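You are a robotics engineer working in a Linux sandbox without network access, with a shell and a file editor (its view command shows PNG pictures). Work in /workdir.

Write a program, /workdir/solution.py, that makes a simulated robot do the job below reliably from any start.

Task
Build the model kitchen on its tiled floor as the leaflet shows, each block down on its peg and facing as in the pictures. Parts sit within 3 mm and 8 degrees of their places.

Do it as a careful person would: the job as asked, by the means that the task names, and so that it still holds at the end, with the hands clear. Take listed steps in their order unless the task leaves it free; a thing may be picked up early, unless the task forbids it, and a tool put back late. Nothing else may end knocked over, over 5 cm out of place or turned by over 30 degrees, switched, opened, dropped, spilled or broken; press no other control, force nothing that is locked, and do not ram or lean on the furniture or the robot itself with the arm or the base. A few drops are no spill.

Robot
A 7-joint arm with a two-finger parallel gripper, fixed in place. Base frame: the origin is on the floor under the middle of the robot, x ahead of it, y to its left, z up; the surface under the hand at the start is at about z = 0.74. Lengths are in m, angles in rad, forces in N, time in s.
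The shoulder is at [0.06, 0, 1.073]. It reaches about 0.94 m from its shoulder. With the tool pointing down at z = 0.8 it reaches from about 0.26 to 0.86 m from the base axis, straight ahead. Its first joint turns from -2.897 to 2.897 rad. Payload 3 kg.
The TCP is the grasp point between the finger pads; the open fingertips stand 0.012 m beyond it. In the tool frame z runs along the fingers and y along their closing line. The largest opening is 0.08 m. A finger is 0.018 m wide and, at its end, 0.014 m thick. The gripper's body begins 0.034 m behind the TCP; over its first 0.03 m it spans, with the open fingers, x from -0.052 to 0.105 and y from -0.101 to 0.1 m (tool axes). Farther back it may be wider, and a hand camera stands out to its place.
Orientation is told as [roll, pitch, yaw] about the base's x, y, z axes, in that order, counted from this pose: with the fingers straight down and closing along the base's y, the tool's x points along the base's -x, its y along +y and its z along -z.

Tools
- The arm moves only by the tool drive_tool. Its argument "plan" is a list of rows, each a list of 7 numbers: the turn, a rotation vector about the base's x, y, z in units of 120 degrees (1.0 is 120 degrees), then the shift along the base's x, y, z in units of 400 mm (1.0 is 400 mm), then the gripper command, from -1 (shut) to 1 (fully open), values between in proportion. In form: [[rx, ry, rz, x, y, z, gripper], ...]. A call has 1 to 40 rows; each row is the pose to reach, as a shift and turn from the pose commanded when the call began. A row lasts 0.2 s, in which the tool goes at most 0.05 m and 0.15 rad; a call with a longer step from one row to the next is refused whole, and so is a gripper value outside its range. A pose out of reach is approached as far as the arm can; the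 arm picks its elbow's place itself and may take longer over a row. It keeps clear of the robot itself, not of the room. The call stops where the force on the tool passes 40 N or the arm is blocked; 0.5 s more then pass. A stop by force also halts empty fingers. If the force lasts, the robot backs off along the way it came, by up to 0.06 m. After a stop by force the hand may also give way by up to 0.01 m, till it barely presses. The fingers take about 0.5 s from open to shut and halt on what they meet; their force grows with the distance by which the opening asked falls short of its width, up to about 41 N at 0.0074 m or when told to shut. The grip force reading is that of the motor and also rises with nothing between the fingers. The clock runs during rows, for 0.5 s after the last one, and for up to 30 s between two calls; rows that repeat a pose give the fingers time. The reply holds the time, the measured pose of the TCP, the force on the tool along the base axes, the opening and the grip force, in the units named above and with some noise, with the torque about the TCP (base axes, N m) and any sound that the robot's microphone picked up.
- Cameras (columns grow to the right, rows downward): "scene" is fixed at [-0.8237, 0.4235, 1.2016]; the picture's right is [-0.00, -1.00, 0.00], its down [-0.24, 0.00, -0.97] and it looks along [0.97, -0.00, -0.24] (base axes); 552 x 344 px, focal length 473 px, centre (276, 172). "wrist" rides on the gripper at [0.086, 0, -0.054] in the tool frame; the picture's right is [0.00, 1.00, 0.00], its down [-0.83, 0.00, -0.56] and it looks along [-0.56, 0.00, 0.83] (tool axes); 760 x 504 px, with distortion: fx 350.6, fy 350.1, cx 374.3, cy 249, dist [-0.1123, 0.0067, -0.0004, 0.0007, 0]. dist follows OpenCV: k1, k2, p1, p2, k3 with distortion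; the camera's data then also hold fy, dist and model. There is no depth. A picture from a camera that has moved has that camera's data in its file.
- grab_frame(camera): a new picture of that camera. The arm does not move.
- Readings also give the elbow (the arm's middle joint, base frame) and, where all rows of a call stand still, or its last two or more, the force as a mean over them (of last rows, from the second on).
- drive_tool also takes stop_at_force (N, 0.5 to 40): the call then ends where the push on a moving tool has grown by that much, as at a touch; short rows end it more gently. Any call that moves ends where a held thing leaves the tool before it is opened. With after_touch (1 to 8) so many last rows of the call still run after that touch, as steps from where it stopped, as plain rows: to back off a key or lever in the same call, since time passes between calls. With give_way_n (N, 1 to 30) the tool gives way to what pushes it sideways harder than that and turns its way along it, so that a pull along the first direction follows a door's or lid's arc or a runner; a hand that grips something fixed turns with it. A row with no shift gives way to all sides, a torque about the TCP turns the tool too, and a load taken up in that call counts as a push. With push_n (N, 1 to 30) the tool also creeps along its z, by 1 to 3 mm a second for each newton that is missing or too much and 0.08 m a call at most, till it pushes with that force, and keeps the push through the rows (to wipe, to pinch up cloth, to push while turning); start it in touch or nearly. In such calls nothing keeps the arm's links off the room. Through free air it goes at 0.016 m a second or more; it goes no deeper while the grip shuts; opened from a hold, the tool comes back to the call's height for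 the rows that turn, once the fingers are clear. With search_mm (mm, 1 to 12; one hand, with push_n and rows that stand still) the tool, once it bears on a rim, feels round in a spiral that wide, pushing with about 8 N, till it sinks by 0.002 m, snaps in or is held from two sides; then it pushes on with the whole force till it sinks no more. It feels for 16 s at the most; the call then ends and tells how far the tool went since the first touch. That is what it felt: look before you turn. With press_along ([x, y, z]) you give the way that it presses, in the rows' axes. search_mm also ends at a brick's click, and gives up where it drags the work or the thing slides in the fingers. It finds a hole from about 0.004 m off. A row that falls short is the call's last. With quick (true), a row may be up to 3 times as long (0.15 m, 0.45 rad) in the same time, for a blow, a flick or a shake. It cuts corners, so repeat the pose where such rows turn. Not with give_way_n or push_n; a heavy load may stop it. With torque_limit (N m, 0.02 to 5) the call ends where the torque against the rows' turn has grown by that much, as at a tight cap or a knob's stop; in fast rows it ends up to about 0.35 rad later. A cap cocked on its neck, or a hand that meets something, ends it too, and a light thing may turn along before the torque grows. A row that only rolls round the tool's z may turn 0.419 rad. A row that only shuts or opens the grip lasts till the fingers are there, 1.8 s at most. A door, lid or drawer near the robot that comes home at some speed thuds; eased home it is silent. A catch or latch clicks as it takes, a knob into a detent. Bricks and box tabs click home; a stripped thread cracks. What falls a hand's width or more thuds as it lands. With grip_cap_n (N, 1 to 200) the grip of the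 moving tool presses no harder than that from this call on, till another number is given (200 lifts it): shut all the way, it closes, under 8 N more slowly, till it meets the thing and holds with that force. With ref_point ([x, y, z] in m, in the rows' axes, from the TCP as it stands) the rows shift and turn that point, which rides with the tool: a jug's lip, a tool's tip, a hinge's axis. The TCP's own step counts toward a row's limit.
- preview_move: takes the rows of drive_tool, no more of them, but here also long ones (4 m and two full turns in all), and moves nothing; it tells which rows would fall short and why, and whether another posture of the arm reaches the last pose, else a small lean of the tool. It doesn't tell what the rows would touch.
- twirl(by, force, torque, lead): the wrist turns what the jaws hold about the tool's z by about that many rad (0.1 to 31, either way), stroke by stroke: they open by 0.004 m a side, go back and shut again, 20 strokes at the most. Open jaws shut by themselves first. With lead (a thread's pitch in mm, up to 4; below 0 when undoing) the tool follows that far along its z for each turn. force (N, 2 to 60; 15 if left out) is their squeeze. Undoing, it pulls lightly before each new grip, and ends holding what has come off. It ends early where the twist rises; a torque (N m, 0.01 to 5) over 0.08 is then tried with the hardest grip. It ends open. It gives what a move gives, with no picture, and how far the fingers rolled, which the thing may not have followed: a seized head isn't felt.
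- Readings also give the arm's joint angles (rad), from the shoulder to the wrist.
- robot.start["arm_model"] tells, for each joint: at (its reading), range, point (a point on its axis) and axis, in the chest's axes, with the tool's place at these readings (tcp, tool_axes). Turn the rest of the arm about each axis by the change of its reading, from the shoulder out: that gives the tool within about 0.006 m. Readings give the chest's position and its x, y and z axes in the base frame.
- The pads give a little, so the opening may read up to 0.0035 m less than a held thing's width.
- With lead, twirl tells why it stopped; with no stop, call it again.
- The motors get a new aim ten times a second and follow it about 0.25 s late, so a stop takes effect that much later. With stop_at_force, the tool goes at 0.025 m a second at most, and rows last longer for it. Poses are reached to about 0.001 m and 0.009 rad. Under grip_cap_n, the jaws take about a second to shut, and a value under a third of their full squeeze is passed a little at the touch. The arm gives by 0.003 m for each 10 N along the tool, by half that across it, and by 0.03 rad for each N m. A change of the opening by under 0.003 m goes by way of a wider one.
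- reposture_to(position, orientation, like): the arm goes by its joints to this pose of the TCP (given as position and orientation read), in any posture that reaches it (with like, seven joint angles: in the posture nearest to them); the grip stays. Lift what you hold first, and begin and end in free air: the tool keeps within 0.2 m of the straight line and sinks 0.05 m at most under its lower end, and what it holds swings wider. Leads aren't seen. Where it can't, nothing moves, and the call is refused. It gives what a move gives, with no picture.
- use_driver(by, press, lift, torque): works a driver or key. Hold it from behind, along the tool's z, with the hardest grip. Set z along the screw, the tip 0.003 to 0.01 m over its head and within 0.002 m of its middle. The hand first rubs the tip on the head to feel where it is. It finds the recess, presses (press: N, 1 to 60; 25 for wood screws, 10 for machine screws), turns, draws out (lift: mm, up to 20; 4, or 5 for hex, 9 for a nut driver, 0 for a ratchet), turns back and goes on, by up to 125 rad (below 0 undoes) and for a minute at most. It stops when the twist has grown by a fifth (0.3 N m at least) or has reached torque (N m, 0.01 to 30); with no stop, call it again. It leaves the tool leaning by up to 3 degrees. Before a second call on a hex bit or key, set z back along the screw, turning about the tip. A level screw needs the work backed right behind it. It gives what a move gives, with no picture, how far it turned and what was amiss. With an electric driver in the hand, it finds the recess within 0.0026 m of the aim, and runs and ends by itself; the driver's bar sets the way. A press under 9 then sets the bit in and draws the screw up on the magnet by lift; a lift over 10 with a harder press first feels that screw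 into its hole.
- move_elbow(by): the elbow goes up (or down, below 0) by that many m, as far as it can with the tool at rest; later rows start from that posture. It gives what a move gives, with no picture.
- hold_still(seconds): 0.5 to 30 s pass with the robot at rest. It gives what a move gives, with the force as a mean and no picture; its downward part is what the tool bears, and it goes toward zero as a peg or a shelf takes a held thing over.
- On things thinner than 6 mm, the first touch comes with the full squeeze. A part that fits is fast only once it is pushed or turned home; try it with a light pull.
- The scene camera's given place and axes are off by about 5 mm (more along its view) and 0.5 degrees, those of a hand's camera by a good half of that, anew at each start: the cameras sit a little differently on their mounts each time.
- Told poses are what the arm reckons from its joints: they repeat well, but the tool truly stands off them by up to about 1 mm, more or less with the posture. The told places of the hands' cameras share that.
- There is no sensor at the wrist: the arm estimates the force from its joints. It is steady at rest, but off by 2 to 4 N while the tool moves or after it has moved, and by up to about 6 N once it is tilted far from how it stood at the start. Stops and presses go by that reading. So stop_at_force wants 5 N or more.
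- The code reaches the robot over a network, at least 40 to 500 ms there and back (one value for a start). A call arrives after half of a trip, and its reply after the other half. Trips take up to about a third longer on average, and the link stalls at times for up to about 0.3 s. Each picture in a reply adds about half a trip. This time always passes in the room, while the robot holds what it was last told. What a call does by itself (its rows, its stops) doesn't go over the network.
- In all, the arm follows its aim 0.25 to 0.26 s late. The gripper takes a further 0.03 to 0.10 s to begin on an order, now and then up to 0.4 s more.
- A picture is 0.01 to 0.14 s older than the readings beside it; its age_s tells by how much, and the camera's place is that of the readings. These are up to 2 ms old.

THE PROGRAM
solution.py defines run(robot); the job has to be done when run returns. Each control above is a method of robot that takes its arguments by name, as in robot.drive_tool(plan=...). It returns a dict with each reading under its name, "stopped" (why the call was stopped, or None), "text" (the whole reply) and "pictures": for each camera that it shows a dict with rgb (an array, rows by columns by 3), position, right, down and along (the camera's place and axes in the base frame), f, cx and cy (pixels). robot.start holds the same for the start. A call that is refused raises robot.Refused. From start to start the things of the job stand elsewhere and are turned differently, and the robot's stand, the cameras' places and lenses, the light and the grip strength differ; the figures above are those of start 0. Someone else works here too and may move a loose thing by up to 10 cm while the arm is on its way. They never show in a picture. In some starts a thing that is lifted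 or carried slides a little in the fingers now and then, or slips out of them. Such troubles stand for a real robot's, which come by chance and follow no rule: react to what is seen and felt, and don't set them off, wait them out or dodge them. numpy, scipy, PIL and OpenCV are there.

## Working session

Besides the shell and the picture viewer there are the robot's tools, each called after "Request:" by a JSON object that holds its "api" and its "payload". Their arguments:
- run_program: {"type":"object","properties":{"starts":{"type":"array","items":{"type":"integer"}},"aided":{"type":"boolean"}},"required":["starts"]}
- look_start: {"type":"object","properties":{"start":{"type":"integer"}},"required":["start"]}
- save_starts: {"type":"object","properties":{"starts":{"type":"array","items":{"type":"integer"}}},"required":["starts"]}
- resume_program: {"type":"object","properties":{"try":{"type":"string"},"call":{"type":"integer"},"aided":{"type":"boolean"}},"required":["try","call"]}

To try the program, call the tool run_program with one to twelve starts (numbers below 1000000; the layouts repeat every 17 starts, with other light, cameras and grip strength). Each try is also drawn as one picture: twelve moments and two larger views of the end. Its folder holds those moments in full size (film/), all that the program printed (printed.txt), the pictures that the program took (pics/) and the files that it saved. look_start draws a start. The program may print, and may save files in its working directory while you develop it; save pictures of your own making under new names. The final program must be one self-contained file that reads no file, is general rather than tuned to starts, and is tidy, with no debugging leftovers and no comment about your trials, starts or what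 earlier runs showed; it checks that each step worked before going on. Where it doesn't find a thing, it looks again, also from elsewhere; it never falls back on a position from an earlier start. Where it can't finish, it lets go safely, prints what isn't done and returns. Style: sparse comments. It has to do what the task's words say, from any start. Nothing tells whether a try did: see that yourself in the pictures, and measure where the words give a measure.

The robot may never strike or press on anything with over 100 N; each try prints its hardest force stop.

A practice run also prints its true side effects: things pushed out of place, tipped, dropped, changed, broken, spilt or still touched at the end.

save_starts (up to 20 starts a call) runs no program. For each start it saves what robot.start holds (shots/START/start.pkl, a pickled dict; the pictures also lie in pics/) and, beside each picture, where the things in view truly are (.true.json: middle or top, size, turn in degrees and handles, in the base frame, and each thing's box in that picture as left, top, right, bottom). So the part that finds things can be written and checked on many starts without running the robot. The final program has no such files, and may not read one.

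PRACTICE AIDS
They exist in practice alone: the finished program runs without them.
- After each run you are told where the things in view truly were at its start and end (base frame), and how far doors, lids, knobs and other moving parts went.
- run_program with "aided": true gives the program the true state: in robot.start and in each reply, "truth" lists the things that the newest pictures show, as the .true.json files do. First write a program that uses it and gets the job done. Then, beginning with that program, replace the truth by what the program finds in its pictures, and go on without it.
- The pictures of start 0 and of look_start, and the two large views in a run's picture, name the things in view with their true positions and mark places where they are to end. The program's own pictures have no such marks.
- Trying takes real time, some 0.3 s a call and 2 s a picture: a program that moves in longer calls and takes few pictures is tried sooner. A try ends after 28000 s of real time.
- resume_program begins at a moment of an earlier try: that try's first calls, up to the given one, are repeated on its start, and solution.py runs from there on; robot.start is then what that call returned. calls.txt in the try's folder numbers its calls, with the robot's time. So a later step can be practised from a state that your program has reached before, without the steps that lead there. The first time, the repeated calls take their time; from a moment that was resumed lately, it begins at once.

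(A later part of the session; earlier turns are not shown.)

```bash
cd /workdir; cat src/30_find.py src/10_parts.py
```

```text
# ---------------------------------------------------------------- finding blocks

class Part:
    """A block. `ways` lists the turns of its frame that fit its shape, each with its log odds against the present one."""

    def __init__(self, kind, T):
        self.kind, self.T, self.slot = kind, T, None
        self.ways = [(0.0, Q) for Q in pose(kind.turns(0.004))]
        self.views, self.inspected, self.inspections, self.moves, self.skew = [], False, 0, 0, 0.0

    @property
    def rivals(self):
        """The other ways round that are not yet ruled out."""
        return [Q for odds, Q in self.ways if odds > -9 and min(angle_between(Q, same) for same in self.kind.likenesses) > 1]

    @property
    def centre(self):
        return self.T[:3, 3]

    @property
    def boxes(self):
        return self.kind.boxes.moved(self.T)


def solids(parts):
    return join(part.boxes for part in parts)


def nearest_views(views, point, count):
    """The pictures that show the point from nearest by."""
    showing = [view for view in views if view.shows(view.project(point + 0.006 * CORNERS)).all()]
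    return sorted(showing, key=lambda view: np.linalg.norm(view.eye - point))[:count]


def colour_match(tints, colour, upward=1.0):
    """How like a colour the tints are; faces that look sideways are darker and take on the ground's hue."""
    aside = 1 - upward
    spread = np.float32([*(0.03 + 0.1 * np.abs(colour[:2]) + 0.02 * (colour[2] < -0.4) + 0.08 * aside), 0.3 + 0.1 * aside])
    return np.exp(-0.5 * np.square((tints - colour + np.float32([0, 0.05, 0.55]) * aside) / spread).sum(-1))


def face_points(half, axis, sign, steps):
    return np.roll(grid(steps, steps, [sign]).reshape(-1, 3), axis + 1, 1) * half


def resting_turns(kind, tilts):
    """The ways in which a block's body may lie, or lean by these angles."""
    shapes = {tuple(np.abs(R) @ kind.half): R for R in QUARTER_TURNS}
    result = []
    for (half, R), tilt in itertools.product(shapes.items(), tilts):
        if tilt == 0 and half[0] < half[1] or half[2] > 3 * min(half) and kind.half[2] < half[2]:
            continue
        lean = turn([0, tilt, 0]) @ R
        span = 2 * math.pi if tilt else math.pi / (2 if half[0] == half[1] else 1)
        radius = np.linalg.norm((CORNERS * kind.half @ lean.T)[:, :2], axis=1).max()
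        result.append(turn_z(np.linspace(0, span, math.ceil(span / min(0.3, 0.007 / radius)), endpoint=False)) @ lean)
    return np.concatenate(result)


class Search:
    """Looks for blocks in a part of the bench, by the colour of their upper faces and by their edges."""

    CELL = np.array([0.004, 0.004, 0.006])

    def __init__(self, bench, views, low, high):
        self.bench, self.views, self.origin = bench, views, np.r_[low, -0.003]
        self.cells = grid(*(np.arange(*span) for span in zip(self.origin, np.r_[high, 0.175], self.CELL)))
        points = apply(bench.frame, self.cells)
        self.taken = np.stack([share(views, points[:, :, k], [THING]) > 0.5 for k in range(points.shape[2])], 2)
        self.taken &= ndimage.binary_dilation(self.taken[:, :, :4].any(2), iterations=12)[..., None]
        self.taken[self.taken] = ~bench.occluders().contain(points[self.taken])
        self.points = points[self.taken]

    def leave_out(self, parts):
        """Gathers the tints of the taken cells, but for those that known blocks account for."""
        self.others, self.tints = self.bench.occluders() + solids(parts), []
        for view in self.views:
            uv = view.project(self.points)
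            shown = view.lookup(view.free * ~view.silhouette(solids(parts)), uv) > 0
            self.tints.append((np.flatnonzero(shown), view.lookup(view.tints, uv[shown])))

    def colour_volume(self, colour):
        match, seen = np.zeros(len(self.points), np.float32), np.full(len(self.points), 0.8, np.float32)
        for shown, tints in self.tints:
            match[shown] += colour_match(tints, colour)
            seen[shown] += 1
        volume = np.zeros(self.taken.shape, np.float32)
        volume[self.taken] = match / seen
        return volume

    def seeds(self, kind, tilts, count=5000):
        """Poses on the ground whose upper faces have the block's colour, unlike what is round them."""
        bench, size, volume = self.bench, np.array(self.taken.shape), self.colour_volume(kind.colour)
        i, j = np.nonzero(ndimage.maximum_filter(volume.max(2), 5 + int(0.02 * max(tilts) / self.CELL[0])) > 0.25)
        places = apply(bench.frame, self.cells[i, j, 0])
        usable = ~bench.trays.contain(places) & bench.table.grown((0.005, 0.005, 1)).contain(places)
        i, j, places = i[usable], j[usable], places[usable]
        ground, found = bench.level(places), []

        def match(cells, offsets):
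            at = np.clip(np.rint(cells[:, None] + offsets / self.CELL).astype(int), 0, size - 1)
            return volume[at[..., 0], at[..., 1], at[..., 2]].mean(1)

        for R in resting_turns(kind, tilts):
            axis = np.abs(R[2]).argmax()
            face = face_points(1.0, axis, np.sign(R[2, axis]), (-1, 0, 1))
            spread = face * (np.arange(3) != axis)
            height = ground + np.abs(R[2]) @ kind.half
            cells = np.column_stack([i, j, (height - bench.frame[2, 3] - self.origin[2]) / self.CELL[2]])
            inner = match(cells, (face - 0.3 * spread) * kind.half @ R.T)
            good = np.flatnonzero(inner > 0.15)
            score = inner[good] - 0.7 * match(cells[good], (face * kind.half + 0.008 * spread)[spread.any(1)] @ R.T)
            best = np.argsort(-score)[:count // 10]
            found.append((score[best], pose(bench.frame[:3, :3] @ R, np.column_stack([places[good[best], :2], height[good[best]]]))))
        scores, poses = (np.concatenate(column) for column in zip(*found))
        best = np.argsort(-scores)[:count]
        return poses[best], np.maximum(scores[best], 0.02)

    def candidates(self, kind, tilts, count):
        poses, scores = self.seeds(kind, tilts)
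        regions = np.rint(poses[:, :3, 3] / 0.05)
        for region in np.unique(regions, axis=0):
            inside = (regions == region).all(1)
            views = nearest_views(self.views, poses[inside, :3, 3].mean(0), 5)
            scores[inside] = scores[inside] ** 0.3 * rough_score(kind.half, views, poses[inside])
        extents = np.einsum("nij,j,nkj->nik", poses[:, :3, :3], kind.half, poses[:, :3, :3])
        for _ in range(count):
            if not (scores > 0.1).any():
                return
            k = scores.argmax()
            alike = np.abs(extents - extents[k]).max((1, 2)) < 0.1 * kind.half.max()
            scores[alike & (np.linalg.norm(poses[:, :3, 3] - poses[k, :3, 3], axis=1) < 0.012)] = 0
            views = nearest_views(self.views, poses[k, :3, 3], 5)
            spread = 0.004, min(0.15, 0.006 / kind.half.max())
            T = climb(functools.partial(rough_score, kind.half, views), kind.half, poses[k:k + 1], spread, tries=70)[0][0]
            part = Part(kind, fit(kind.plain, T, views, self.others, (5, 3, 2, 2)))
            rating = rate(part, self.views, self.others)
            scores[kind.body.moved(part.T).contain(poses[:, :3, 3])] *= 0.85 if rating < 0.65 else 0.6
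            yield rating, part

    def find(self, kinds, known):
        """Finds as many as it can of the kinds (which may repeat): first the plain cases, then the hard ones."""
        found, kinds = [], list(kinds)
        for tilts, least in (((0,), 0.66), ((0,), 0.6), ((0, 0.3, 0.6, 0.9), 0.5)):
            if kinds:
                self.leave_out(known + found)
            pool = [pair for kind in dict.fromkeys(kinds) for pair in self.candidates(kind, tilts, 8 + 4 * kinds.count(kind))]
            for rating, part in sorted(pool, key=lambda pair: -pair[0] - 2 * pair[1].kind.half.sum()):
                others = self.bench.occluders() + solids(known + found)
                if rating > least - 0.12 and part.kind in kinds and self.rests(part, others) and rate(part, self.views, others) > least:
                    found.append(part)
                    kinds.remove(part.kind)
        return found

    def rests(self, part, others):
        """Whether a block may be where it seems to be: not in the ground or in another one, nor in the air."""
        corners = part.kind.body.moved(part.T).corners()
        gap = part.kind.body.clearance(part.T[None], others)[0]
        if np.abs(part.T[2, :3]).max() > 0.997:
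            grounded = corners[:, 2].min() < self.bench.level(part.centre[None], 0.004)[0] + 0.006
        else:
            grounded = (corners[:, 2] - self.bench.level(corners, 0.008)).min() < 0.007
        return (grounded or gap < 0.002) and gap > -0.005 and (corners[:, 2] - self.bench.level(corners, -0.008)).min() > -0.006


def rate(part, views, others):
    """How well the pictures bear out a block: the share of its edges that is found, less if its colour is wrong."""
    kind, views = part.kind, nearest_views(views, part.centre, 6)
    match = total = 1e-6
    for axis, sign, view in itertools.product(range(3), (-1, 1), views):
        normal = sign * part.T[:3, axis]
        weight = unit(view.eye - part.centre - normal * kind.half[axis]) @ normal / kind.half[axis]
        if weight > 0:
            points = apply(part.T, face_points(kind.half, axis, sign, np.linspace(-0.8, 0.8, 4)))
            uv = view.project(points)
            uv = uv[view.shows(uv) & ~others.hide(view.eye, points)]
            match += weight * colour_match(view.lookup(view.tints, uv), kind.colour, float(normal[2])).sum()
            total += weight * len(uv)
    edges, amount = agreement(kind.plain, part.T, views, others)
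    return edges * min(1.0, amount / len(kind.plain.points) * 1.5) * min(1.0, match / total / 0.35) ** 0.5 + 0.1 * (match / total - 0.5)


def leftovers(bench, views, parts, low, high, size):
    """Spots, best first, where something of about this size stands that no known thing accounts for."""
    cell = 0.003
    points = apply(bench.frame, grid(*(np.arange(a, b, cell) for a, b in zip(low, high)), [0.0])[:, :, 0])
    points[..., 2] = bench.level(points.reshape(-1, 3)).reshape(points.shape[:2]) + 0.011
    known = (solids(parts) + bench.backdrop()).grown(0.003)
    cover = np.array([view.lookup(view.cover * ~view.silhouette(known), view.project(points)) for view in views])
    taken = (cover == THING).sum(0) / ((cover != HIDDEN).sum(0) + 1.0)
    contrast = ndimage.uniform_filter(taken, round(size / cell)) - ndimage.uniform_filter(taken, round(4 * size / cell) + 1)
    peaks = (contrast == ndimage.maximum_filter(contrast, 15)) & (contrast > 0.3)
    spots = points[peaks][np.argsort(-contrast[peaks])]
    return spots[bench.table.grown(UP).contain(spots) & ~known.grown(0.004).contain(spots)] if len(spots) else spots


def find_small(kind, spot, bench, views, parts):
    """Fits a small block to the silhouettes and edges round a spot. Returns how well it fits, and the block."""
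    cell, views, others = 0.00125, nearest_views(views, spot, 7), bench.occluders() + solids(parts)
    origin = spot - (0.06, 0.06, 0.03)
    points = origin + grid(np.arange(96), np.arange(96), np.arange(56)).reshape(-1, 3) * cell
    taken, shown = np.zeros((2, len(points)))
    for view in views:
        cover = view.lookup(view.cover * ~view.silhouette(bench.backdrop() + solids(parts)), view.project(points))
        cover[bench.mat.hide(view.eye, points) & ~bench.mat.contain(points)] = HIDDEN
        taken, shown = taken + (cover == THING), shown + (cover != HIDDEN)
    volume = ndimage.gaussian_filter((taken / (shown + 0.3)).reshape(96, 96, 56) ** 1.5, 0.7)
    samples, weights = kind.probes

    def score(poses):
        at = np.clip(np.rint((apply(poses, samples) - origin) / cell).astype(int), 0, np.array(volume.shape) - 1)
        corners = apply(poses, kind.boxes.corners())
        gap = (corners[..., 2] - bench.level(corners.reshape(-1, 3), -0.002).reshape(len(poses), -1)).min(1)
        return volume[at[..., 0], at[..., 1], at[..., 2]] @ weights - 25 * np.abs(gap) + 0.05 * poses[:, 2, 2]

    places = spot + grid(*[np.arange(-0.015, 0.016, 0.003)] * 2, [0.0]).reshape(-1, 3)
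    seeds = []
    for R in (turn_z(np.arange(6) * math.pi / 12)[:, None] @ QUARTER_TURNS).reshape(-1, 3, 3):
        places[:, 2] = bench.level(places) - (kind.boxes.corners() @ R[2]).min()
        seeds.append(pose(R, places[score(pose(R, places)).argmax()]))
    seeds = np.array(seeds)[np.argsort(-score(np.array(seeds)))]
    seeds = np.concatenate([seeds[seeds[:, 2, 2] > 0.5][:8], seeds[seeds[:, 2, 2] < 0.5][:12]])
    poses, scores = climb(score, kind.half, seeds, (0.002, 0.15), rounds=9, tries=60)
    chosen = np.r_[np.argsort(-scores[:8])[:5], 8 + np.argsort(-scores[8:])[:6]]
    refined = [fit(kind.outline, T, views, others, (6, 4, 3, 2, 2), np.repeat([0.003, 0.15], 3)) for T in poses[chosen]]
    ratings = score(np.array(refined)) + [agreement(kind.outline, T, views, others)[0] for T in refined]
    return ratings.max(), Part(kind, refined[ratings.argmax()])


def refind_small(part, bench, views, parts):
    """A small block's pose by its edges in close pictures, and their agreement."""
    outline, others = part.kind.outline, bench.occluders() + solids(parts)
    guesses = [find_small(part.kind, part.centre, bench, views, parts)[1].T]
    guesses += [pose(R @ T[:3, :3], T[:3, 3]) for T in (part.T, guesses[0]) for R in turn_z(np.arange(12) * math.pi / 6)]
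    fits = [fit(outline, T, views, others, (8, 5, 3, 2, 2), np.repeat([0.003, 0.2], 3)) for T in guesses]
    T = max(fits, key=lambda T: support(outline, T, views, others))
    return T, agreement(outline, T, views, others)[0]


def orient(part, views, others, close):
    """Weighs the ways in which a block may lie against further pictures, and turns its frame the likeliest way."""
    kind, fits, options = part.kind, {}, []
    for odds, Q in part.ways:
        shape = tuple(np.abs(Q[:3, :3]) @ kind.half)
        if shape not in fits:
            T = fit(kind.plain, part.T @ Q, part.views or views[:6], others, (6, 4, 3, 2), SNUG)
            fits[shape] = np.array([T] + [fit(kind.plain, T, [view], others, (3, 2), TIGHT) for view in views]) @ Q.T
        T, *seen = fits[shape] @ Q
        marks = sum(pattern.evidence(S, view, others.grown(0.002)) for pattern in kind.patterns for S, view in zip(seen, views))
        edges = [support(kind.outline, S, [view], others) for S, view in zip(seen[:6], views)]
        odds += 2500 * min(kind.extras.clearance(T[None], others, 0.0)[0] + 0.0015, 0) * close
        options.append((odds + (marks + 25 * sum(edges) if close else 0.6 * marks + 5 * sum(edges) + 3 * T[2, 2]), Q, T))
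    best, turned, part.T = max(options, key=lambda option: option[0])
    part.ways = [(odds - best, turned.T @ Q) for odds, Q, _ in options]


def laid_flat(kind, T, bench):
    """The pose that a block takes if it tips onto its lowest face."""
    axis = np.abs(T[2, :3]).argmax()
    up = T[:3, axis] * np.sign(T[2, axis])
    R = turn(unit(np.cross(up, UP)) * math.acos(min(1.0, up[2]))) @ T[:3, :3]
    foot = T[:3, 3] - up * kind.half[axis]
    return pose(R, (*foot[:2], bench.level(foot[None])[0] + kind.half[axis]))


def refit(part, views, others, bench):
    """Fits a block's pose afresh, flat on the ground unless the pictures say otherwise. Returns it and their agreement."""
    outline, reaches = part.kind.outline, (10, 7, 5, 3, 2)
    free = fit(outline, part.T, views, others, reaches, SNUG)
    flat = fit(outline, laid_flat(part.kind, free, bench), views, others, reaches, SNUG * SLIDING)
    flat = fit(outline, flat, views, others, (2,), TIGHT * (1, 1, 0.3, 0.1, 0.1, 1))
    shares = [agreement(outline, T, views, others)[0] for T in (free, flat)]
    return (flat, shares[1]) if shares[1] > shares[0] - 0.06 else (free, shares[0])


class Scene:
    """What is known of the bench and the blocks on it. `unknown` is the space in which unseen blocks may stand."""

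    def __init__(self):
        self.bench, self.unknown, self.parts, self.slots = None, Boxes(), [], leaflet_steps()

    def place(self, slot):
        return self.bench.floor @ slot.T

    def loose(self):
        return [part for part in self.parts if part.slot is None]

    def built(self):
        return [part for part in self.parts if part.slot is not None]

    def unseat(self, part):
        """Counts a block as loose again, and so the blocks on it."""
        for other in self.built():
            if part.slot and other.slot and other.slot.on is part.slot:
                self.unseat(other)
        part.slot, part.inspected, part.views = None, False, []

    def open_slots(self):
        return [slot for slot in self.slots if all(part.slot is not slot for part in self.parts)]

    def missing(self):
        return list((collections.Counter(slot.kind for slot in self.slots) - collections.Counter(part.kind for part in self.parts)).elements())

    def others(self, part=None):
        return solids(other for other in self.parts if other is not part)

    def obstacles(self, without=None):
        return self.unknown + self.others(without) + (self.bench.fixtures() if self.bench else Boxes())

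    def occluders(self, without=None):
        return self.bench.occluders() + self.others(without)

    def kitchen(self, before=None):
        """The blocks as they will stand when it is that slot's turn."""
        return join(slot.kind.boxes.moved(self.place(slot)) for slot in self.slots[:self.slots.index(before) if before else None])


# ---------------------------------------------------------------- the kit and its leaflet (sizes in mm)

PEG_HEIGHT = 5


def block(width, depth, low, high, x=0.0, y=0.0):
    return x - width / 2, x + width / 2, y - depth / 2, y + depth / 2, low, high


def peg(level, x=0.0, y=0.0, width=14, depth=14):
    return block(width, depth, level, level + PEG_HEIGHT, x, y)


ROW, ISLAND_ROW, MIDDLE, ISLAND_MIDDLE = 62.0, -50.0, 20.5, -30.5
FLOOR_PEGS = [(x, ROW) for x in (-118.5, -77.5, -36.5, MIDDLE, 77.5, 118.5)] + [(ISLAND_MIDDLE + x, ISLAND_ROW) for x in (-51, 0, 51)]
FLOOR = Boxes.spanning([block(290, 190, -15, 0)] + [peg(0, x, y) for x, y in FLOOR_PEGS])
TILE_LINES = ([((x, -94, 0), (x, 94, 0), UP, True) for x in range(-120, 121, 40)]
              + [((-144, y, 0), (144, y, 0), UP, True) for y in range(-80, 81, 40)])
BENCH_HEIGHT, MAT_LEVEL, TABLE_LEVEL, TRAY_HEIGHT = 0.74, -0.015, -0.025, 0.06
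WORK_MAT = Boxes.spanning(block(900, 320, -10, 0))
LEAFLET = Boxes.spanning(block(420, 3, 0, 300, y=1.5))
```

```bash
cd /workdir; cat src/00_head.py; sed -n 240,258p src/45_plan.py; cat dev/logger.py dev/runlib.py
```

```text
"""Builds the model kitchen of the leaflet on its tiled floor."""
import collections
import contextlib
import copy
import functools
import itertools
import math

import cv2
import numpy as np
from scipy import ndimage, special
from scipy.spatial.transform import Rotation

cv2.setNumThreads(1)

MM = 0.001
UP = np.array([0.0, 0.0, 1.0])
CORNERS = np.array(list(itertools.product((-1.0, 1.0), repeat=3)))


class Mishap(Exception):
    """A step did not work, and is to be tried again."""


class Unfinished(Exception):
    """The job can't be finished."""


# ---------------------------------------------------------------- geometry

def unit(v):
    return v / np.maximum(np.linalg.norm(v, axis=-1, keepdims=True), 1e-12)


def wrap(angle):
    return (angle + math.pi) % (2 * math.pi) - math.pi


def turn(w):
    return Rotation.from_rotvec(w).as_matrix()


def turn_z(angle):
    return turn(np.multiply.outer(angle, UP))


def turn_vector(R):
    return Rotation.from_matrix(R).as_rotvec()


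def pose(R=np.eye(3), p=(0.0, 0.0, 0.0)):
    R, p = np.asarray(R), np.asarray(p)
    T = np.zeros(np.broadcast_shapes(R.shape[:-2], p.shape[:-1]) + (4, 4))
    T[..., :3, :3], T[..., :3, 3], T[..., 3, 3] = R, p, 1.0
    return T


def inverse(T):
    R = np.swapaxes(T[..., :3, :3], -1, -2)
    return pose(R, -(R @ T[..., :3, 3:])[..., 0])


def apply(T, points):
    return np.asarray(points) @ np.swapaxes(T[..., :3, :3], -1, -2) + (T[:3, 3] if T.ndim == 2 else T[..., None, :3, 3])


def shifted(T, by):
    return pose(T[..., :3, :3], T[..., :3, 3] + by)


def backed(T, by):
    return shifted(T, -by * T[..., :3, 2])


def twisted(T, step, about):
    """T turned by step[3:] about a point and then shifted by step[:3]."""
    R = turn(step[..., 3:])
    return pose(R, about + step[..., :3] - R @ about) @ T


def grid(*axes):
    return np.stack(np.meshgrid(*axes, indexing="ij"), -1)


def heading(T):
    return math.atan2(T[1, 0], T[0, 0])


def angle_between(A, B):
    return float(np.linalg.norm(turn_vector(A[:3, :3] @ B[:3, :3].T)))


def distance(A, B):
    return np.linalg.norm(A[..., :3, 3] - B[..., :3, 3], axis=-1)


class Boxes:
    """Oriented boxes: their poses (n, 4, 4) and half sizes (n, 3)."""

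    def __init__(self, poses=(), halves=()):
        self.poses = np.reshape(poses, (-1, 4, 4))
        self.halves = np.reshape(halves, (-1, 3))

    @staticmethod
    def spanning(spans):
        spans = np.reshape(spans, (-1, 3, 2)) * MM
        return Boxes(pose(p=spans.mean(2)), np.abs(spans[..., 1] - spans[..., 0]) / 2)

    def __add__(self, other):
        return Boxes(np.concatenate([self.poses, other.poses]), np.concatenate([self.halves, other.halves]))

    def __len__(self):
        return len(self.halves)

    def __getitem__(self, index):
        return Boxes(self.poses[index], self.halves[index])

    def moved(self, T):
        return Boxes(T @ self.poses, self.halves)

    def grown(self, by):
        return Boxes(self.poses, self.halves + by)

    def corners(self):
        return apply(self.poses, CORNERS * self.halves[:, None]).reshape(-1, 3)

    def local(self, points):
        return (points - self.poses[:, None, :3, 3]) @ self.poses[:, :3, :3]

    def contain(self, points):
        return (np.abs(self.local(points)) <= self.halves[:, None]).all(2).any(0)

    def hide(self, eye, points):
        """Which of the points lie behind or inside a box, as seen from the eye."""
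        middle = points.mean(0)
        sight, to_box = middle - eye, self.poses[:, :3, 3] - eye
        along = np.clip(to_box @ sight / (sight @ sight), 0, 1)
        spread = np.linalg.norm(points - middle, axis=1).max()
        near = self[np.linalg.norm(to_box - along[:, None] * sight, axis=1) < spread + np.linalg.norm(self.halves, axis=1)]
        start = near.local(eye[None])
        step = 1 / (near.local(points) - start + 1e-12)
        centre, width = -start * step, np.abs(near.halves[:, None] * step)
        low, high = centre - width, centre + width
        enter = np.maximum(np.maximum(low[..., 0], low[..., 1]), low[..., 2])
        leave = np.minimum(np.minimum(high[..., 0], high[..., 1]), high[..., 2])
        return ((enter < leave) & (enter < 1) & (leave > 0)).any(0)

    def clearance(self, placements, others, cap=0.03):
        """For each placement of these boxes, a lower bound of their distance from the others."""
        result = np.full(len(placements), cap)
        mine = placements[:, None] @ self.poses
        offset = others.local(mine[..., :3, 3].reshape(-1, 3))
        rough = np.linalg.norm(np.maximum(np.abs(offset) - others.halves[:, None], 0), axis=2)
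        j, k = np.nonzero(rough < np.tile(np.linalg.norm(self.halves, axis=1), len(placements)) + cap)
        for s in range(0, len(j), 20000):
            jj, kk = j[s:s + 20000], k[s:s + 20000]
            R = np.swapaxes(others.poses[jj, :3, :3], 1, 2) @ mine.reshape(-1, 4, 4)[kk, :3, :3]
            t, a, b, A = offset[jj, kk], others.halves[jj], self.halves[kk % len(self)], np.abs(R)
            gap = np.maximum((np.abs(t) - a - (A @ b[..., None])[..., 0]).max(1),
                             (np.abs((t[:, None] @ R)[:, 0]) - b - (a[:, None] @ A)[:, 0]).max(1))
            u, v = [1, 2, 0], [2, 0, 1]
            cross = (np.abs(t[:, v, None] * R[:, u] - t[:, u, None] * R[:, v])
                     - a[:, u, None] * A[:, v] - a[:, v, None] * A[:, u]
                     - b[:, None, u] * A[:, :, v] - b[:, None, v] * A[:, :, u])
            sine = np.sqrt(np.maximum(1 - R * R, 1e-9))
            gap = np.maximum(gap, np.where(sine > 0.02, cross / sine, -1.0).max((1, 2)))
            np.minimum.at(result, kk // len(self), gap)
        return result


def join(groups):
    return sum(groups, Boxes())
            first = cheapest(taking, grasps, 4)
            move = self.shifting(part, grasps[first], taking[first], keep_clear + part.kind.body.moved(part.T).grown(0.02))
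        return move if np.isfinite(move.cost) else None

    def freeing(self, part, T, depth=2):
        """A move of one of the loose blocks that keep the hand from this block at this pose."""
        scene, kind = self.scene, part.kind
        costs = self.costs(kind, T[None], grasps_of(kind), scene.bench.fixtures() + solids(scene.built()))[0]
        chosen = cheapest(costs, grasps_of(kind), 6)
        near = [other for other in scene.loose() if other is not part and distance(other.T, T) < 0.3]
        if not len(chosen) or not near:
            return None
        blocks = np.array([~np.isfinite(self.costs(kind, T[None], grasps_of(kind)[chosen], other.boxes, False)[0]) for other in near])
        order = np.argsort(costs[chosen] + 3 * blocks.sum(0))
        for k in dict.fromkeys(k for column in blocks.T[order] for k in np.flatnonzero(column)):
            move = self.aside(near[k], kind.body.moved(T).grown(0.1), depth)
            if move:
                return move
        return None


import pickle, time, traceback
class Logged:
    def __init__(self, robot):
        self._r, self._n, self._f, self.pics = robot, 0, open('log.txt', 'w', buffering=1), 0
        self.start, self.Refused, self.t = robot.start, robot.Refused, 0
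    def note(self, *a): print('#', *a, file=self._f)
    def __getattr__(self, name):
        def call(**k):
            r = getattr(self._r, name)(**k); self._n += 1; self.t = r.get('t', self.t)
            o = {a: b for a, b in k.items() if a not in ('plan', 'camera')}
            if name == 'grab_frame': self.pics += 1; print(' ', self._n, 'pic', self.pics, file=self._f)
            elif 'position' in r:
                print(' ', self._n, f"t={r['t']:.0f} cpu={time.process_time():.0f} n={len(k.get('plan', ()))}", o or '', r['position'], 'w', r['width'], 'F', r['contact_force'], 'q', *[f'{q:.1f}' for q in r['joint angles']], str(r['stopped'] or '')[:75], str(r.get('sound') or r.get('sounds') or ''), file=self._f)
            return r
        return call
def _fmt(x, B):
    if isinstance(x, Part): return f'<{x.kind.name} {_fmt(x.T, B)} riv{len(x.rivals)}>'
    if isinstance(x, (Slot,)): return 'slot'
    if isinstance(x, Move): return f'Move({x.cost:.1f} {_fmt(x.part, B)} -> {_fmt(x.goal, B)} {"SLOT" if x.slot else "aside"})'
    if isinstance(x, np.record): return f'grasp(w{x.width*1000:.0f} c{x.contact:.2f}{" P" if x.by_peg else " H" if x.makeshift else ""} at{np.round(x.pose[:3,3]*1000)} z{np.round(x.pose[:3,2],2)} x{np.round(x.pose[:3,0],1)})'
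    if isinstance(x, np.ndarray) and x.shape == (4, 4):
        L = inverse(B.scene.bench.floor) @ x if B.scene.bench else x
        return f'({L[0,3]*1000:.1f},{L[1,3]*1000:.1f},{L[2,3]*1000:.1f} y{math.degrees(heading(L)):.1f} t{math.degrees(math.acos(np.clip(L[2,2],-1,1))):.1f})'
    if isinstance(x, tuple): return ' '.join(_fmt(y, B) for y in x)
    if isinstance(x, (float, np.floating)): return f'{x:.4f}'
    if isinstance(x, (View, list, Boxes)): return ''
    return str(x)
_run, _Builder = run, Builder
def run(robot):
    global Builder
    R = Logged(robot); B = _Builder(R); Builder = lambda robot: B; states = []
    if 'RESUME' in globals(): RESUME(B)
    def trace(obj, name, before=False, extra=None, only=None):
        f = getattr(obj, name)
        def g(*a, **k):
            if before: R.note(name, _fmt(a, B))
            try: r = f(*a, **k)
            except (Mishap, Unfinished) as e:
                if not getattr(e, 'told', 0): R.note('!!', name, e); e.told = 1
                raise
            if not before and (not only or only(r)): R.note(name, _fmt(a, B), '=>', _fmt(r, B), extra(*a) if extra else '')
            return r
        setattr(obj, name, g)
    def state():
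        return dict(call=R._n, pic=R.pics, T=B.arm.T, width=B.arm.width, hold=B.hold, held=B.held and B.held.kind.name, floor=B.scene.bench and B.scene.bench.floor,
                    parts=[(p.kind.name, p.T, p.slot and B.scene.slots.index(p.slot), p.ways, p.inspected) for p in B.scene.parts])
    look = B.arm.look
    def look2():
        v = look(); states.append(state()); v.number = R.pics
        d = (v.told @ inverse(B.arm.camera))[:3, 3] - B.arm.T[:3, 3]
        if B.scene.bench and np.abs(d).max() > 0.0005: R.note('creep', np.round(d * 1000, 1))
        return v
    B.arm.look = look2
    def holdinfo(*a):
        D = B.hold @ B.grasp.pose
        return f'share {B.share:.2f} d {np.round((B.hold[:3,3]-inverse(B.grasp.pose)[:3,3])*1000,1)} rot {np.round(np.degrees(turn_vector(D[:3,:3])),1)}'
    for n in ('take', 'put', 'set_down'): trace(B, n, True)
    for n in ('inspect', 'recover', 'check_kitchen'): trace(B.scout, n, True)
    trace(B, 'check_hold', extra=holdinfo); trace(B, 'lower', extra=lambda goal, *a: _fmt(B.arm.T @ B.hold, B)); trace(B, 'travel', only=lambda r: 0)
    trace(B.scout, 'update', extra=lambda *a: 'missing ' + str([k.name for k in B.scene.missing()]) + '\n# ' + '\n# '.join(_fmt(p, B) for p in B.scene.loose()))
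    trace(B.scout, 'track', only=lambda r: 0); trace(B.scout, 'locate', only=lambda r: 0); trace(B.scout, 'misfit'); trace(B.scout, 'verify', only=lambda r: 0); trace(B.arm, 'go_by_joints'); trace(B.scout, 'watch', only=lambda r: 0); trace(B.arm, 'route', only=lambda r: r is None)
    G = globals()
    for n in ('refit', 'find_small', 'refind_small'):
        def w(f=G[n], n=n):
            def g(*a, **k):
                r = f(*a, **k)
                if not len(B.scene.unknown) or n == 'find_small': R.note('   ', n, _fmt(r, B))
                return r
            return g
        G[n] = w()
    o = G['orient']
    def o2(part, views, others, close):
        o(part, views, others, close)
        if close: R.note('    orient', part.kind.name, np.round(sorted([-x for x, Q in part.ways])[:5], 1))
    G['orient'] = o2
    ag = G['agreement']; last = [None]
    def ag2(*a, **k):
        last[0] = ag(*a, **k); return last[0]
    G['agreement'] = ag2
    trace(B.scout, 'absent', extra=lambda p, *a: f'{last[0][0]:.2f} {last[0][1]/len(p.kind.outline.points):.2f}', only=lambda r: r or last[0][0] < .45 and last[0][1] > 30)
    loc = B.scout.locate
    def loc2(*a):
        r = loc(*a)
        if last[0][0] < .55: R.note('    locate share', np.round(last[0], 2))
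        return r
    B.scout.locate = loc2
    seen = collections.Counter(); back = B.back_off
    def back2():
        import sys
        key = str(sys.exc_info()[1]); seen[key] += 1
        if seen[key] > 4 or R.t > 3500: raise Unfinished('DEV abort')
        back()
    B.back_off = back2
    try: _run(R)
    except Exception:
        R.note(traceback.format_exc()); print(traceback.format_exc()[-900:])
    finally:
        print(f't={R.t:.0f} cpu={time.process_time():.0f} pics={R.pics} open={len(B.scene.open_slots())}')
        b = B.scene.bench
        pickle.dump(dict(states=states, mount=B.arm.mount, camera=B.arm.camera, grey=B.arm.grey, offset=B.arm.offset,
                         bench=b and {k: (v.poses, v.halves) if isinstance(v, Boxes) else v for k, v in vars(b).items()}), open('log.pkl', 'wb'))
exec(open('/workdir/dev/lib.py').read())
KINDS={s.kind.name:s.kind for s in leaflet_steps()}
class Run:
    """pictures and states of a logged run; picture numbers as in log.txt (1-based)"""
    def __init__(s,name):
        s.dir=glob.glob(f'/workdir/runs/{name}')[0]; s.L=pickle.load(open(s.dir+'/log.pkl','rb'))
        s.files=[f for f in sorted(glob.glob(s.dir+'/pics/*wrist.png'),key=lambda f:int(f.split('/')[-1].split('_')[0]))][1:]
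        s.bench=Bench.__new__(Bench)
        for k,v in s.L['bench'].items(): setattr(s.bench,k,Boxes(*v) if isinstance(v,tuple) else v)
        s.states={st['pic']:st for st in s.L['states']}
    def view(s,n):
        return View(load_pic(s.files[n-1]),s.L['mount'],fingers(s.states[n]['width']).moved(inverse(s.L['camera'])),s.L['grey'])
    def scene(s,n):
        sc=Scene(); sc.bench=copy.copy(s.bench); st=s.states[n]
        if st['floor'] is not None: sc.bench.floor=st['floor']
        for name,T,slot,ways,insp in st['parts']:
            p=Part(KINDS[name],T); p.slot=None if slot is None else sc.slots[slot]; p.ways=ways; p.inspected=insp; sc.parts.append(p)
        return sc
    def part(s,sc,name,k=0): return [p for p in sc.parts if p.kind.name==name][k]
    def arm(s,n):
        st=int(s.dir.split('start')[1].split('_')[0])
        class R: start=pickle.load(open(f'/workdir/shots/{st%17}/start.pkl','rb'))
        a=Arm(R); a.camera,a.mount,a.grey,a.T,a.width=s.L['camera'],s.L['mount'],s.L['grey'],s.states[n]['T'],s.states[n]['width']; return a
    def fmt(s,T):
        L=inverse(s.bench.floor)@T
        return f'({L[0,3]*1000:.1f},{L[1,3]*1000:.1f},{L[2,3]*1000:.1f} y{math.degrees(heading(L)):.1f} t{math.degrees(math.acos(np.clip(L[2,2],-1,1))):.1f})'
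def outline_pts(v,kind,T,others=Boxes()): return apply(T,kind.outline.points[kind.outline.visible(v,T,others)[0]])
def cover_zoom(v,p,half,n=300):
    w=copy.copy(v); w.rgb=np.uint8([[0,0,0],[255,255,255],[200,140,60],[0,150,60]])[v.cover]; return zoom(w,p,half,n)
```

```bash
cd /workdir; grep -n -E '^(#|!!)' runs/024_start55/log.txt | tail -60
```

```text
960:# check_hold  =>  share 0.84 d [ 0.4  0.1 -1.9] rot [ 0.1  0.9 -0.1]
965:# lower (16.7,-64.8,68.2 y0.1 t0.1) => 0.0064 (16.8,-65.4,74.5 y0.2 t0.3)
968:# check_hold  =>  share 0.86 d [ 0.4  0.  -1.9] rot [ 0.1  1.1 -0.2]
973:# lower (16.7,-64.4,68.2 y0.2 t0.1) => 0.0068 (16.6,-64.2,75.0 y0.2 t0.3)
976:# check_hold  =>  share 0.86 d [ 0.4  0.  -1.8] rot [ 0.1  1.2 -0.2]
982:# lower (16.8,-64.6,68.1 y0.2 t0.3) => 0.0009 (17.7,-64.8,69.0 y-0.1 t0.4)
986:# misfit <tap (16.5,-65.0,67.9 y0.0 t0.0) riv0>  => (16.8,-65.6,67.3 y-0.0 t0.5) 0.6519 0.0010 
987:# inspect <scale (166.0,241.1,-19.6 y-12.7 t1.2) riv6>
990:# creep [-0.2  0.5 -0.4]
996:#     find_small 1.1649 <scale (166.3,241.0,-18.3 y165.2 t8.1) riv6>
997:#     refind_small (166.4,241.5,-19.6 y-12.9 t0.9) 0.7890
998:#     orient scale [-0.   0.  12.6 12.6 22.2]
1000:# recover 
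1012:#     find_small 1.5708 <scale (166.4,241.2,-19.1 y-12.2 t0.1) riv6>
1013:#     find_small 1.5728 <scale (166.4,241.2,-19.1 y168.0 t0.3) riv6>
1014:#     find_small 1.5666 <scale (166.4,241.2,-19.1 y167.9 t0.2) riv6>
1015:#     find_small 1.5641 <scale (166.4,241.2,-19.1 y167.9 t0.3) riv6>
1016:# update  [-0.0745153  -0.03887843] [0.4054847 0.42     ] => None missing []
1017:# <scale (166.4,241.2,-19.1 y168.0 t0.3) riv6>
1018:# inspect <scale (166.4,241.2,-19.1 y168.0 t0.3) riv6>
1024:# creep [ 0.8 -0.1  0.3]
1028:#     find_small 1.2713 <scale (166.2,241.4,-19.3 y167.0 t1.1) riv6>
1029:#     refind_small (166.2,241.4,-19.3 y167.0 t1.1) 0.7862
1030:#     orient scale [-0.   0.   9.1  9.1 19.3]
1032:# recover 
1044:#     find_small 1.5841 <scale (166.4,241.3,-19.3 y167.7 t0.8) riv6>
1045:#     find_small 1.5899 <scale (166.4,241.3,-19.3 y167.7 t0.8) riv6>
1046:#     find_small 1.5913 <scale (166.4,241.3,-19.3 y167.7 t0.8) riv6>
1047:#     find_small 1.5824 <scale (166.4,241.3,-19.3 y167.7 t0.8) riv6>
1048:# update  [-0.07464545 -0.03892349] [0.40535455 0.42      ] => None missing []
1049:# <scale (166.4,241.3,-19.3 y167.7 t0.8) riv6>
1050:# inspect <scale (166.4,241.3,-19.3 y167.7 t0.8) riv6>
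1053:# creep [-0.   0.6  0. ]
1059:#     find_small 1.2790 <scale (166.2,241.5,-19.3 y166.8 t0.9) riv6>
1060:#     refind_small (166.2,241.5,-19.3 y166.8 t0.8) 0.8044
1061:#     orient scale [-0.   0.   9.4  9.4 19. ]
1063:# recover 
1075:#     find_small 1.5868 <scale (166.4,241.3,-19.6 y167.7 t0.7) riv6>
1076:#     find_small 1.5933 <scale (166.4,241.3,-19.6 y167.8 t0.7) riv6>
1077:#     find_small 1.5990 <scale (166.4,241.3,-19.6 y167.8 t0.7) riv6>
1078:#     find_small 1.5887 <scale (166.4,241.3,-19.6 y-12.3 t0.4) riv6>
1079:# update  [-0.07465975 -0.03885838] [0.40534025 0.42      ] => None missing []
1080:# <scale (166.4,241.3,-19.6 y167.8 t0.7) riv6>
1081:# inspect <scale (166.4,241.3,-19.6 y167.8 t0.7) riv6>
1084:# creep [ 0.1  0.6 -0. ]
1090:#     find_small 1.2933 <scale (166.4,241.3,-19.5 y167.0 t0.9) riv6>
1091:#     refind_small (166.4,241.3,-19.5 y167.0 t0.9) 0.8209
1092:#     orient scale [-0.   0.  12.2 12.2 19.9]
1094:# recover 
1106:#     find_small 1.5905 <scale (166.4,241.3,-19.6 y167.6 t0.4) riv6>
1107:#     find_small 1.5808 <scale (166.4,241.3,-19.6 y167.6 t0.3) riv6>
1108:#     find_small 1.5867 <scale (166.4,241.3,-19.6 y-12.5 t0.3) riv6>
1109:#     find_small 1.5762 <scale (166.5,241.3,-19.6 y-12.5 t0.3) riv6>
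1110:# update  [-0.07453659 -0.03904339] [0.40546341 0.42      ] => None missing []
1111:# <scale (166.4,241.3,-19.6 y167.6 t0.4) riv6>
1112:# inspect <scale (166.4,241.3,-19.6 y167.6 t0.4) riv6>
1115:# creep [ 0.   0.7 -0.1]
1122:#     find_small 1.2858 <scale (166.0,241.2,-19.1 y166.3 t2.7) riv6>
1123:#     refind_small (166.0,241.4,-19.5 y-13.2 t1.0) 0.8010
1124:#     orient scale [-0.   0.   9.6  9.6 18.2]
```

```bash
cd /workdir; cat dev/lib.py; cat dev/plan.py; cat dev/all.sh; cat dev/ed.py; cat src/25_bench.py
```

```text
import os
os.environ['OMP_NUM_THREADS']=os.environ['OPENBLAS_NUM_THREADS']='1'
import glob, json, pickle, sys, time
for _f in sorted(glob.glob('/workdir/src/*.py')):
    exec(compile(open(_f).read(), _f, 'exec'), globals())
np.set_printoptions(precision=4, suppress=True, linewidth=170)
def load_pic(png):
    d = json.load(open(png[:-4] + '.json')); d['rgb'] = cv2.imread(png)[:, :, ::-1].copy(); return d
def run_pics(run): return [load_pic(f) for f in sorted(glob.glob(f'/workdir/runs/{run}/pics/*wrist.png'))]
def truth(s): return json.load(open(f'/workdir/shots/{s%17}/pics/000_scene.true.json'))['things']
def sheet(ims, w):
    ims = list(ims)
    while len(ims) % w: ims.append(np.zeros_like(ims[0]))
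    return np.vstack([np.hstack(ims[i:i + w]) for i in range(0, len(ims), w)])
def save(im, name='a'): cv2.imwrite(f'/workdir/pics/{name}.png', im[:, :, ::-1] if im.ndim == 3 else im)
def rectify(view, T, xr, yr, res):
    U, V = np.meshgrid(np.arange(xr[0], xr[1], res), np.arange(yr[1], yr[0], -res))
    uv = view.project(apply(T, np.stack([U, V, 0 * U], -1))).astype(np.float32)
    return cv2.remap(view.rgb, uv, None, cv2.INTER_CUBIC)
def zoom(view, p, half, n=300, pts=None):
    c = view.project(np.array(p)); s = n / (2 * half * 350 / np.linalg.norm(p - view.eye))
    M = np.array([[-s, 0, n / 2 + s * c[0]], [0, -s, n / 2 + s * c[1]]])
    im = cv2.warpAffine(view.rgb, M, (n, n), flags=cv2.INTER_CUBIC)
    if pts is not None and len(pts):
        for q in view.project(pts) @ M[:, :2].T + M[:, 2]: cv2.circle(im, (int(q[0] + .5), int(q[1] + .5)), 1, (255, 0, 0), -1)
    return im
def mount_of(x): return pose(turn(x[:3]), x[3:6])

CAMERA = pose(Rotation.from_matrix([[0, -0.8265, -0.5629], [1, 0, 0], [0, -0.5629, 0.8265]]).as_matrix(), (0.0864, 0, -0.0545))
def blind(w=.08): return fingers(w).moved(inverse(CAMERA))

def survey(s):
    d = glob.glob(f'/workdir/runs/01[12]_start{s}')[-1 if s != 18 else 0]
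    if s == 18: d = '/workdir/runs/012_start18'
    log = pickle.load(open(d + '/log.pkl', 'rb'))
    log['views'] = [View(p, log['mount'], blind()) for p in run_pics(d.split('/')[-1])][-18:]
    return log
NAMES={'wide':'wide drawer','hob':'hob','splashback':'splashback','cooker':'hood','low':'low drawer','double':'oven','coffee':'coffee machine','top':'cupboard','larder':'larder','fridge':'fridge','island':'island unit'}
def kind_of(t):
    n=t['name'].split(); return NAMES.get(n[1] if n[0]=='tall' else n[0])
exec(open('dev/det.py').read().split("if __name__")[0])
def scene_of(s):
    if not os.path.exists(f'/tmp/sc{s}.pkl'):
        sc,arm=scene_of0(s)
        pickle.dump(({k:(v.poses,v.halves) if isinstance(v,Boxes) else v for k,v in vars(sc.bench).items()},[(p.kind.name,p.T) for p in sc.parts]),open(f'/tmp/sc{s}.pkl','wb'))
    b,parts=pickle.load(open(f'/tmp/sc{s}.pkl','rb')); sc=Scene(); sc.bench=Bench.__new__(Bench)
    for k,v in b.items(): setattr(sc.bench,k,Boxes(*v) if isinstance(v,tuple) else v)
    sc.parts=[Part(KINDS[n],T) for n,T in parts]
    class R: start=pickle.load(open(f'/workdir/shots/{s%17}/start.pkl','rb'))
    return sc,Arm(R)
def scene_of0(s):
    b,V=bench_of(s); sc=Scene(); sc.bench=b
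    sc.parts=[Part(KINDS[n],T) for n,T in pickle.load(open(f'/tmp/ori{s}.pkl','rb'))]
    class R: start=pickle.load(open(f'/workdir/shots/{s%17}/start.pkl','rb'))
    for p in sc.parts:
        if p.kind is CUPBOARD:
            p.T=pose(turn_z(heading(p.T)),p.centre) if p.T[2,2]<.9 else p.T
        p.T=refit(p,nearest_views(V,p.centre,5),sc.occluders(p),b)[0]
    return sc,Arm(R)
def desc(sc,m):
    t0=m.part.T@m.grasp.pose; t1=m.goal@m.grasp.pose; f=apply(inverse(sc.bench.floor),m.goal[:3,3])*1000
    return f"{m.part.kind.name[:3]}{'' if m.slot else '>(%d,%d)'%tuple(f[:2])}{'P' if m.grasp.by_peg else 'H' if m.grasp.makeshift else ''}{'SKEW' if m.part.skew else ''}:{m.cost:.1f}/{math.degrees(math.acos(min(1,-t0[2,2]))):.0f}/{math.degrees(math.acos(min(1,-t1[2,2]))):.0f}"
if __name__=='__main__':
  for s in map(int,sys.argv[1:]):
    sc,arm=scene_of(s); P=Planner(arm,sc); t0=time.time(); o=[]; safe=set()
    for it in range(36):
        if not sc.open_slots(): break
        slot=sc.open_slots()[0]; m=None
        m=P.rescue()
        if m: o.append('!')
        if not m:
            for p in sorted([p for p in sc.loose() if p.kind is slot.kind],key=lambda p:distance(p.T,sc.place(slot))-p.moves):
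                m=P.towards(p,slot)
                if m: break
        if not m:
            g=grasps_of(p.kind); o.append(f'STUCK {slot.kind.name} r={np.linalg.norm((p.centre-arm.chain.shoulder)[:2]):.3f} {p.T[2]} {P.costs(p.kind,p.T[None],g,sc.obstacles(p),False).min()} {P.takings(p).min()}'); break
        o.append(desc(sc,m)) if (not m.slot or m.cost>3) else None
        G=m.grasp.pose; obs=sc.obstacles(m.part)
        m.part.T=skewed(m.part.T@G,m.part.skew)@inverse(G); a=backed(m.part.T@G,STAND_OFF)
        if arm.route(arm.T,a,hand(m.grasp.width+.006),sc.obstacles()) is None: o.append('NOROUTE1')
        if arm.route(shifted(m.part.T@G,.03*UP),shifted(m.goal@G,.018*UP),hand(m.grasp.width)+m.part.kind.boxes.moved(inverse(G)),obs) is None: o.append('NOROUTE2')
        arm.T=backed(m.goal@G,STAND_OFF)
        m.part.T,m.part.slot=(m.goal if m.slot else laid_flat(m.part.kind,m.goal,sc.bench)),m.slot; m.part.moves+=1
    print(s,f'{time.time()-t0:.0f}s',' '.join(o),flush=True)
#!/bin/bash
cd /workdir; (python3 $1 17 19 21 23 25 27 29 31 33 > /tmp/o1 2>&1 &  python3 $1 18 20 22 24 26 28 30 32 >/tmp/o2 2>&1; wait); sort -s -n -k1,1 /tmp/o1 /tmp/o2
def sub(p,a,b,n=1):
    s=open(p).read(); assert a in s,(p,a); open(p,'w').write(s.replace(a,b) if n==0 else s.replace(a,b,n))
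def span(p,a,b=None):
    s=open(p).read(); i=s.index(a); return s[i:s.index(b,i)] if b else s[i:]
def rep(p,a,b,new): sub(p,span(p,a,b),new)
import glob
HEAD,PARTS,VIEW,BENCH,KINDS,FIND,CHAIN,ARM,PLAN,SCOUT,JOB=sorted(glob.glob('/workdir/src/*.py'))


# ---------------------------------------------------------------- the bench

FLOOR_OUTLINE = Outline(FLOOR, 0.005, TILE_LINES)


def find_floor(view, level):
    """The pose of the tiled floor, from the pattern of its orange pegs, and how clearly its faintest pegs show."""
    cell = 0.003
    axis = np.arange(-0.45, 0.45, cell)
    frame = pose(p=view.on_level(view.centre, level + 0.005)[0])
    colours, seen = view.flattened(frame, axis, axis)
    warmth = tint(colours) @ np.float32([1, -1, 0])
    spots = np.clip(cv2.GaussianBlur(warmth, (0, 0), 1.3) - ndimage.maximum_filter(
        cv2.GaussianBlur(warmth, (0, 0), 1.0), footprint=np.abs(np.hypot(*np.mgrid[-7:8, -7:8]) - 6.3) < 0.5), 0, 0.25)
    spots = np.pad(cv2.dilate(spots * seen, np.ones((3, 3))) + cv2.GaussianBlur(spots * seen, (0, 0), 1.2), 50)
    pegs, n, best = np.column_stack([FLOOR_PEGS, np.zeros(9)]) * MM, len(axis), (-1, None, None)
    for yaw in np.radians(np.arange(0, 360, 2)):
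        values = np.array([spots[i:i + n, j:j + n] for i, j, _ in np.rint(pegs @ turn_z(yaw).T / cell).astype(int) + 50])
        i, j = np.unravel_index(values.sum(0).argmax(), (n, n))
        if values[:, i, j].sum() > best[0]:
            best = values[:, i, j].sum(), np.sort(values[:, i, j])[1], frame @ pose(turn_z(yaw), (axis[i], axis[j], -0.005))
    return best[2], best[1]


def calibrate(views, floor):
    """Finds the camera's error on its mount together with the floor's pose; the views are corrected."""
    mount, total = inverse(views[0].told) @ views[0].T, np.zeros(12)
    play = np.r_[0.02, 0.02, 0.01, 1e-4, 1e-4, 0.1, np.full(3, 0.005), np.full(3, 0.008)]
    for reach in (10, 7, 5, 3, 2, 2):
        rows = []
        for view in views:
            index = FLOOR_OUTLINE.visible(view, floor)[0]
            J, offset, strength = edge_rows(FLOOR_OUTLINE, floor, view, index, reach, floor[:3, 3])
            about_eye = J[:, 3:] + np.cross(floor[:3, 3] - view.eye, J[:, :3])
            rows.append((np.hstack([J, -J[:, :3] @ view.T[:3, :3], -about_eye @ view.T[:3, :3]]), offset, strength))
        step = robust_step(*(np.concatenate(column) for column in zip(*rows)), 0.4 * reach, (3 / play) ** 2, -total)
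        floor, mount, total = twisted(floor, step[:6], floor[:3, 3]), mount @ pose(turn(step[9:]), step[6:9]), total + step
        for view in views:
            view.T = view.told @ mount
    return floor, mount


def floor_grey(views, floor):
    points = apply(floor, grid(np.arange(-0.13, 0.13, 0.01), np.arange(-0.08, 0.08, 0.01), [0.0]).reshape(-1, 3))
    pixels = [(view, view.project(points)) for view in views]
    return np.median(np.concatenate([tint(view.colours(uv))[view.shows(uv)] for view, uv in pixels]), axis=0)


def share(views, points, classes):
    """For each point, the share of the pictures showing it in which it falls on these classes of pixel."""
    cover = np.array([view.lookup(view.cover, view.project(points)) for view in views])
    return np.isin(cover, classes).sum(0) / np.maximum((cover != HIDDEN).sum(0), 1)


def bounding_box(points, low, high):
    """The smallest upright box round some points of the plane; its x runs along its longer side."""
    centre, size, angle = cv2.minAreaRect(np.float32(points))
    T = pose(turn_z(math.radians(angle + 90 * (size[1] > size[0]))), (*centre, (low + high) / 2))
    return Boxes(T, (max(size) / 2, min(size) / 2, (high - low) / 2))


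class Bench:
    """The things that stay in place. Its frame lies on the mat, with x along the bench and y away from the robot."""

    def __init__(self, views, floor, shoulder):
        axis = np.arange(-0.7, 0.7, 0.004)
        cells = grid(axis, axis, [MAT_LEVEL])[:, :, 0]
        green = ndimage.binary_opening(share(views, apply(floor, cells), [MAT]) > 0.3, iterations=2)
        labels = ndimage.label(green | (np.abs(cells[..., :2]) < FLOOR.halves[0, :2] + 0.03).all(2))[0]
        T = floor @ bounding_box(cells[green & (labels == labels[len(axis) // 2, len(axis) // 2])][:, :2], MAT_LEVEL, MAT_LEVEL).poses[0]
        T = T @ pose(turn_z(math.pi * (T[:3, 1] @ (T[:3, 3] - shoulder) < 0)))
        self.frame = fit(Outline(WORK_MAT, 0.01), T, views, reaches=(16, 10, 6, 4, 3), play=np.array([0.02, 0.02, 1e-5, 1e-5, 1e-5, 0.03]))
        self.mat = WORK_MAT.moved(self.frame)
        self.floor, self.leaflet, self.trays = floor, Boxes(), Boxes()
        self.table = Boxes.spanning(block(2000, 1200, -60, -10, y=380)).moved(self.frame)

    def fixtures(self):
        return FLOOR.moved(self.floor) + self.mat + self.table + self.leaflet + self.trays

    def backdrop(self):
        """The fixtures that are neither wood nor mat."""
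        return self.leaflet + self.trays + FLOOR[:1].grown(-0.002).moved(self.floor)

    def occluders(self):
        return self.backdrop() + (self.mat + self.table).grown(-0.001)

    def level(self, points, margin=0.0):
        """The height of the ground under each point, with the mat and the floor wider by a margin."""
        height = np.full(len(points), self.floor[2, 3] + TABLE_LEVEL)
        for box, level in ((self.mat, MAT_LEVEL), (FLOOR[:1].moved(self.floor), 0.0)):
            height[box.grown(UP + margin).contain(points)] = self.floor[2, 3] + level
        return height

    def find_leaflet(self, views):
        """The leaflet leans back behind the mat; the space behind it counts as solid."""
        places = grid(np.arange(-0.3, 0.3, 0.006), np.arange(0.1, 0.32, 0.005), [-0.003]).reshape(-1, 3)
        poses = self.frame @ pose(turn([-math.pi / 6, 0, 0]), places) @ LEAFLET.poses[0]
        score = functools.partial(rough_score, LEAFLET.halves[0], views)
        poses, scores = climb(score, LEAFLET.halves[0], poses[np.argsort(-score(poses))[:8]], (0.004, 0.015))
        self.leaflet = Boxes(poses[scores.argmax()] @ pose(p=(0, 0.06, 0)), LEAFLET.halves + (0, 0.06, 0))

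    def find_surroundings(self, views):
        """The table's front and ends, and the trays: wide things that hide the wood behind the mat."""
        xs, ys = np.arange(-1.0, 1.0, 0.005), np.arange(-0.35, 0.5, 0.005)
        cells = grid(xs, ys, [TABLE_LEVEL - MAT_LEVEL])[:, :, 0]
        bare = ndimage.binary_opening(share(views, apply(self.frame, cells), [WOOD, MAT]) > 0.5, iterations=3)
        front = ys[np.argmax(bare[np.abs(xs) < 0.4].mean(0) > 0.5)]
        left, right = xs[bare[:, (ys > 0) & (ys < 0.2)].mean(1) > 0.5][[0, -1]]
        self.table = Boxes.spanning(np.array([left, right, front, 0.6, -0.06, -0.01]) / MM).moved(self.frame)
        taken = share(views, apply(self.frame, cells + TRAY_HEIGHT * UP), [THING]) > 0.8
        taken &= ~ndimage.binary_erosion(bare) & (cells[..., 0] > left + 0.01) & (cells[..., 0] < right - 0.01) & (cells[..., 1] > 0.1)
        beside = np.abs(self.leaflet.local(apply(self.frame, cells.reshape(-1, 3)))[0, :, 0]) > LEAFLET.halves[0, 0] + 0.1
        labels, n = ndimage.label(ndimage.binary_opening(ndimage.binary_fill_holes(taken) & beside.reshape(taken.shape), np.ones((17, 17))))
        self.trays = join(bounding_box(cells[labels == k + 1][:, :2], -0.01, TRAY_HEIGHT - 0.01) for k in range(n)).grown(0.003).moved(self.frame)
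```

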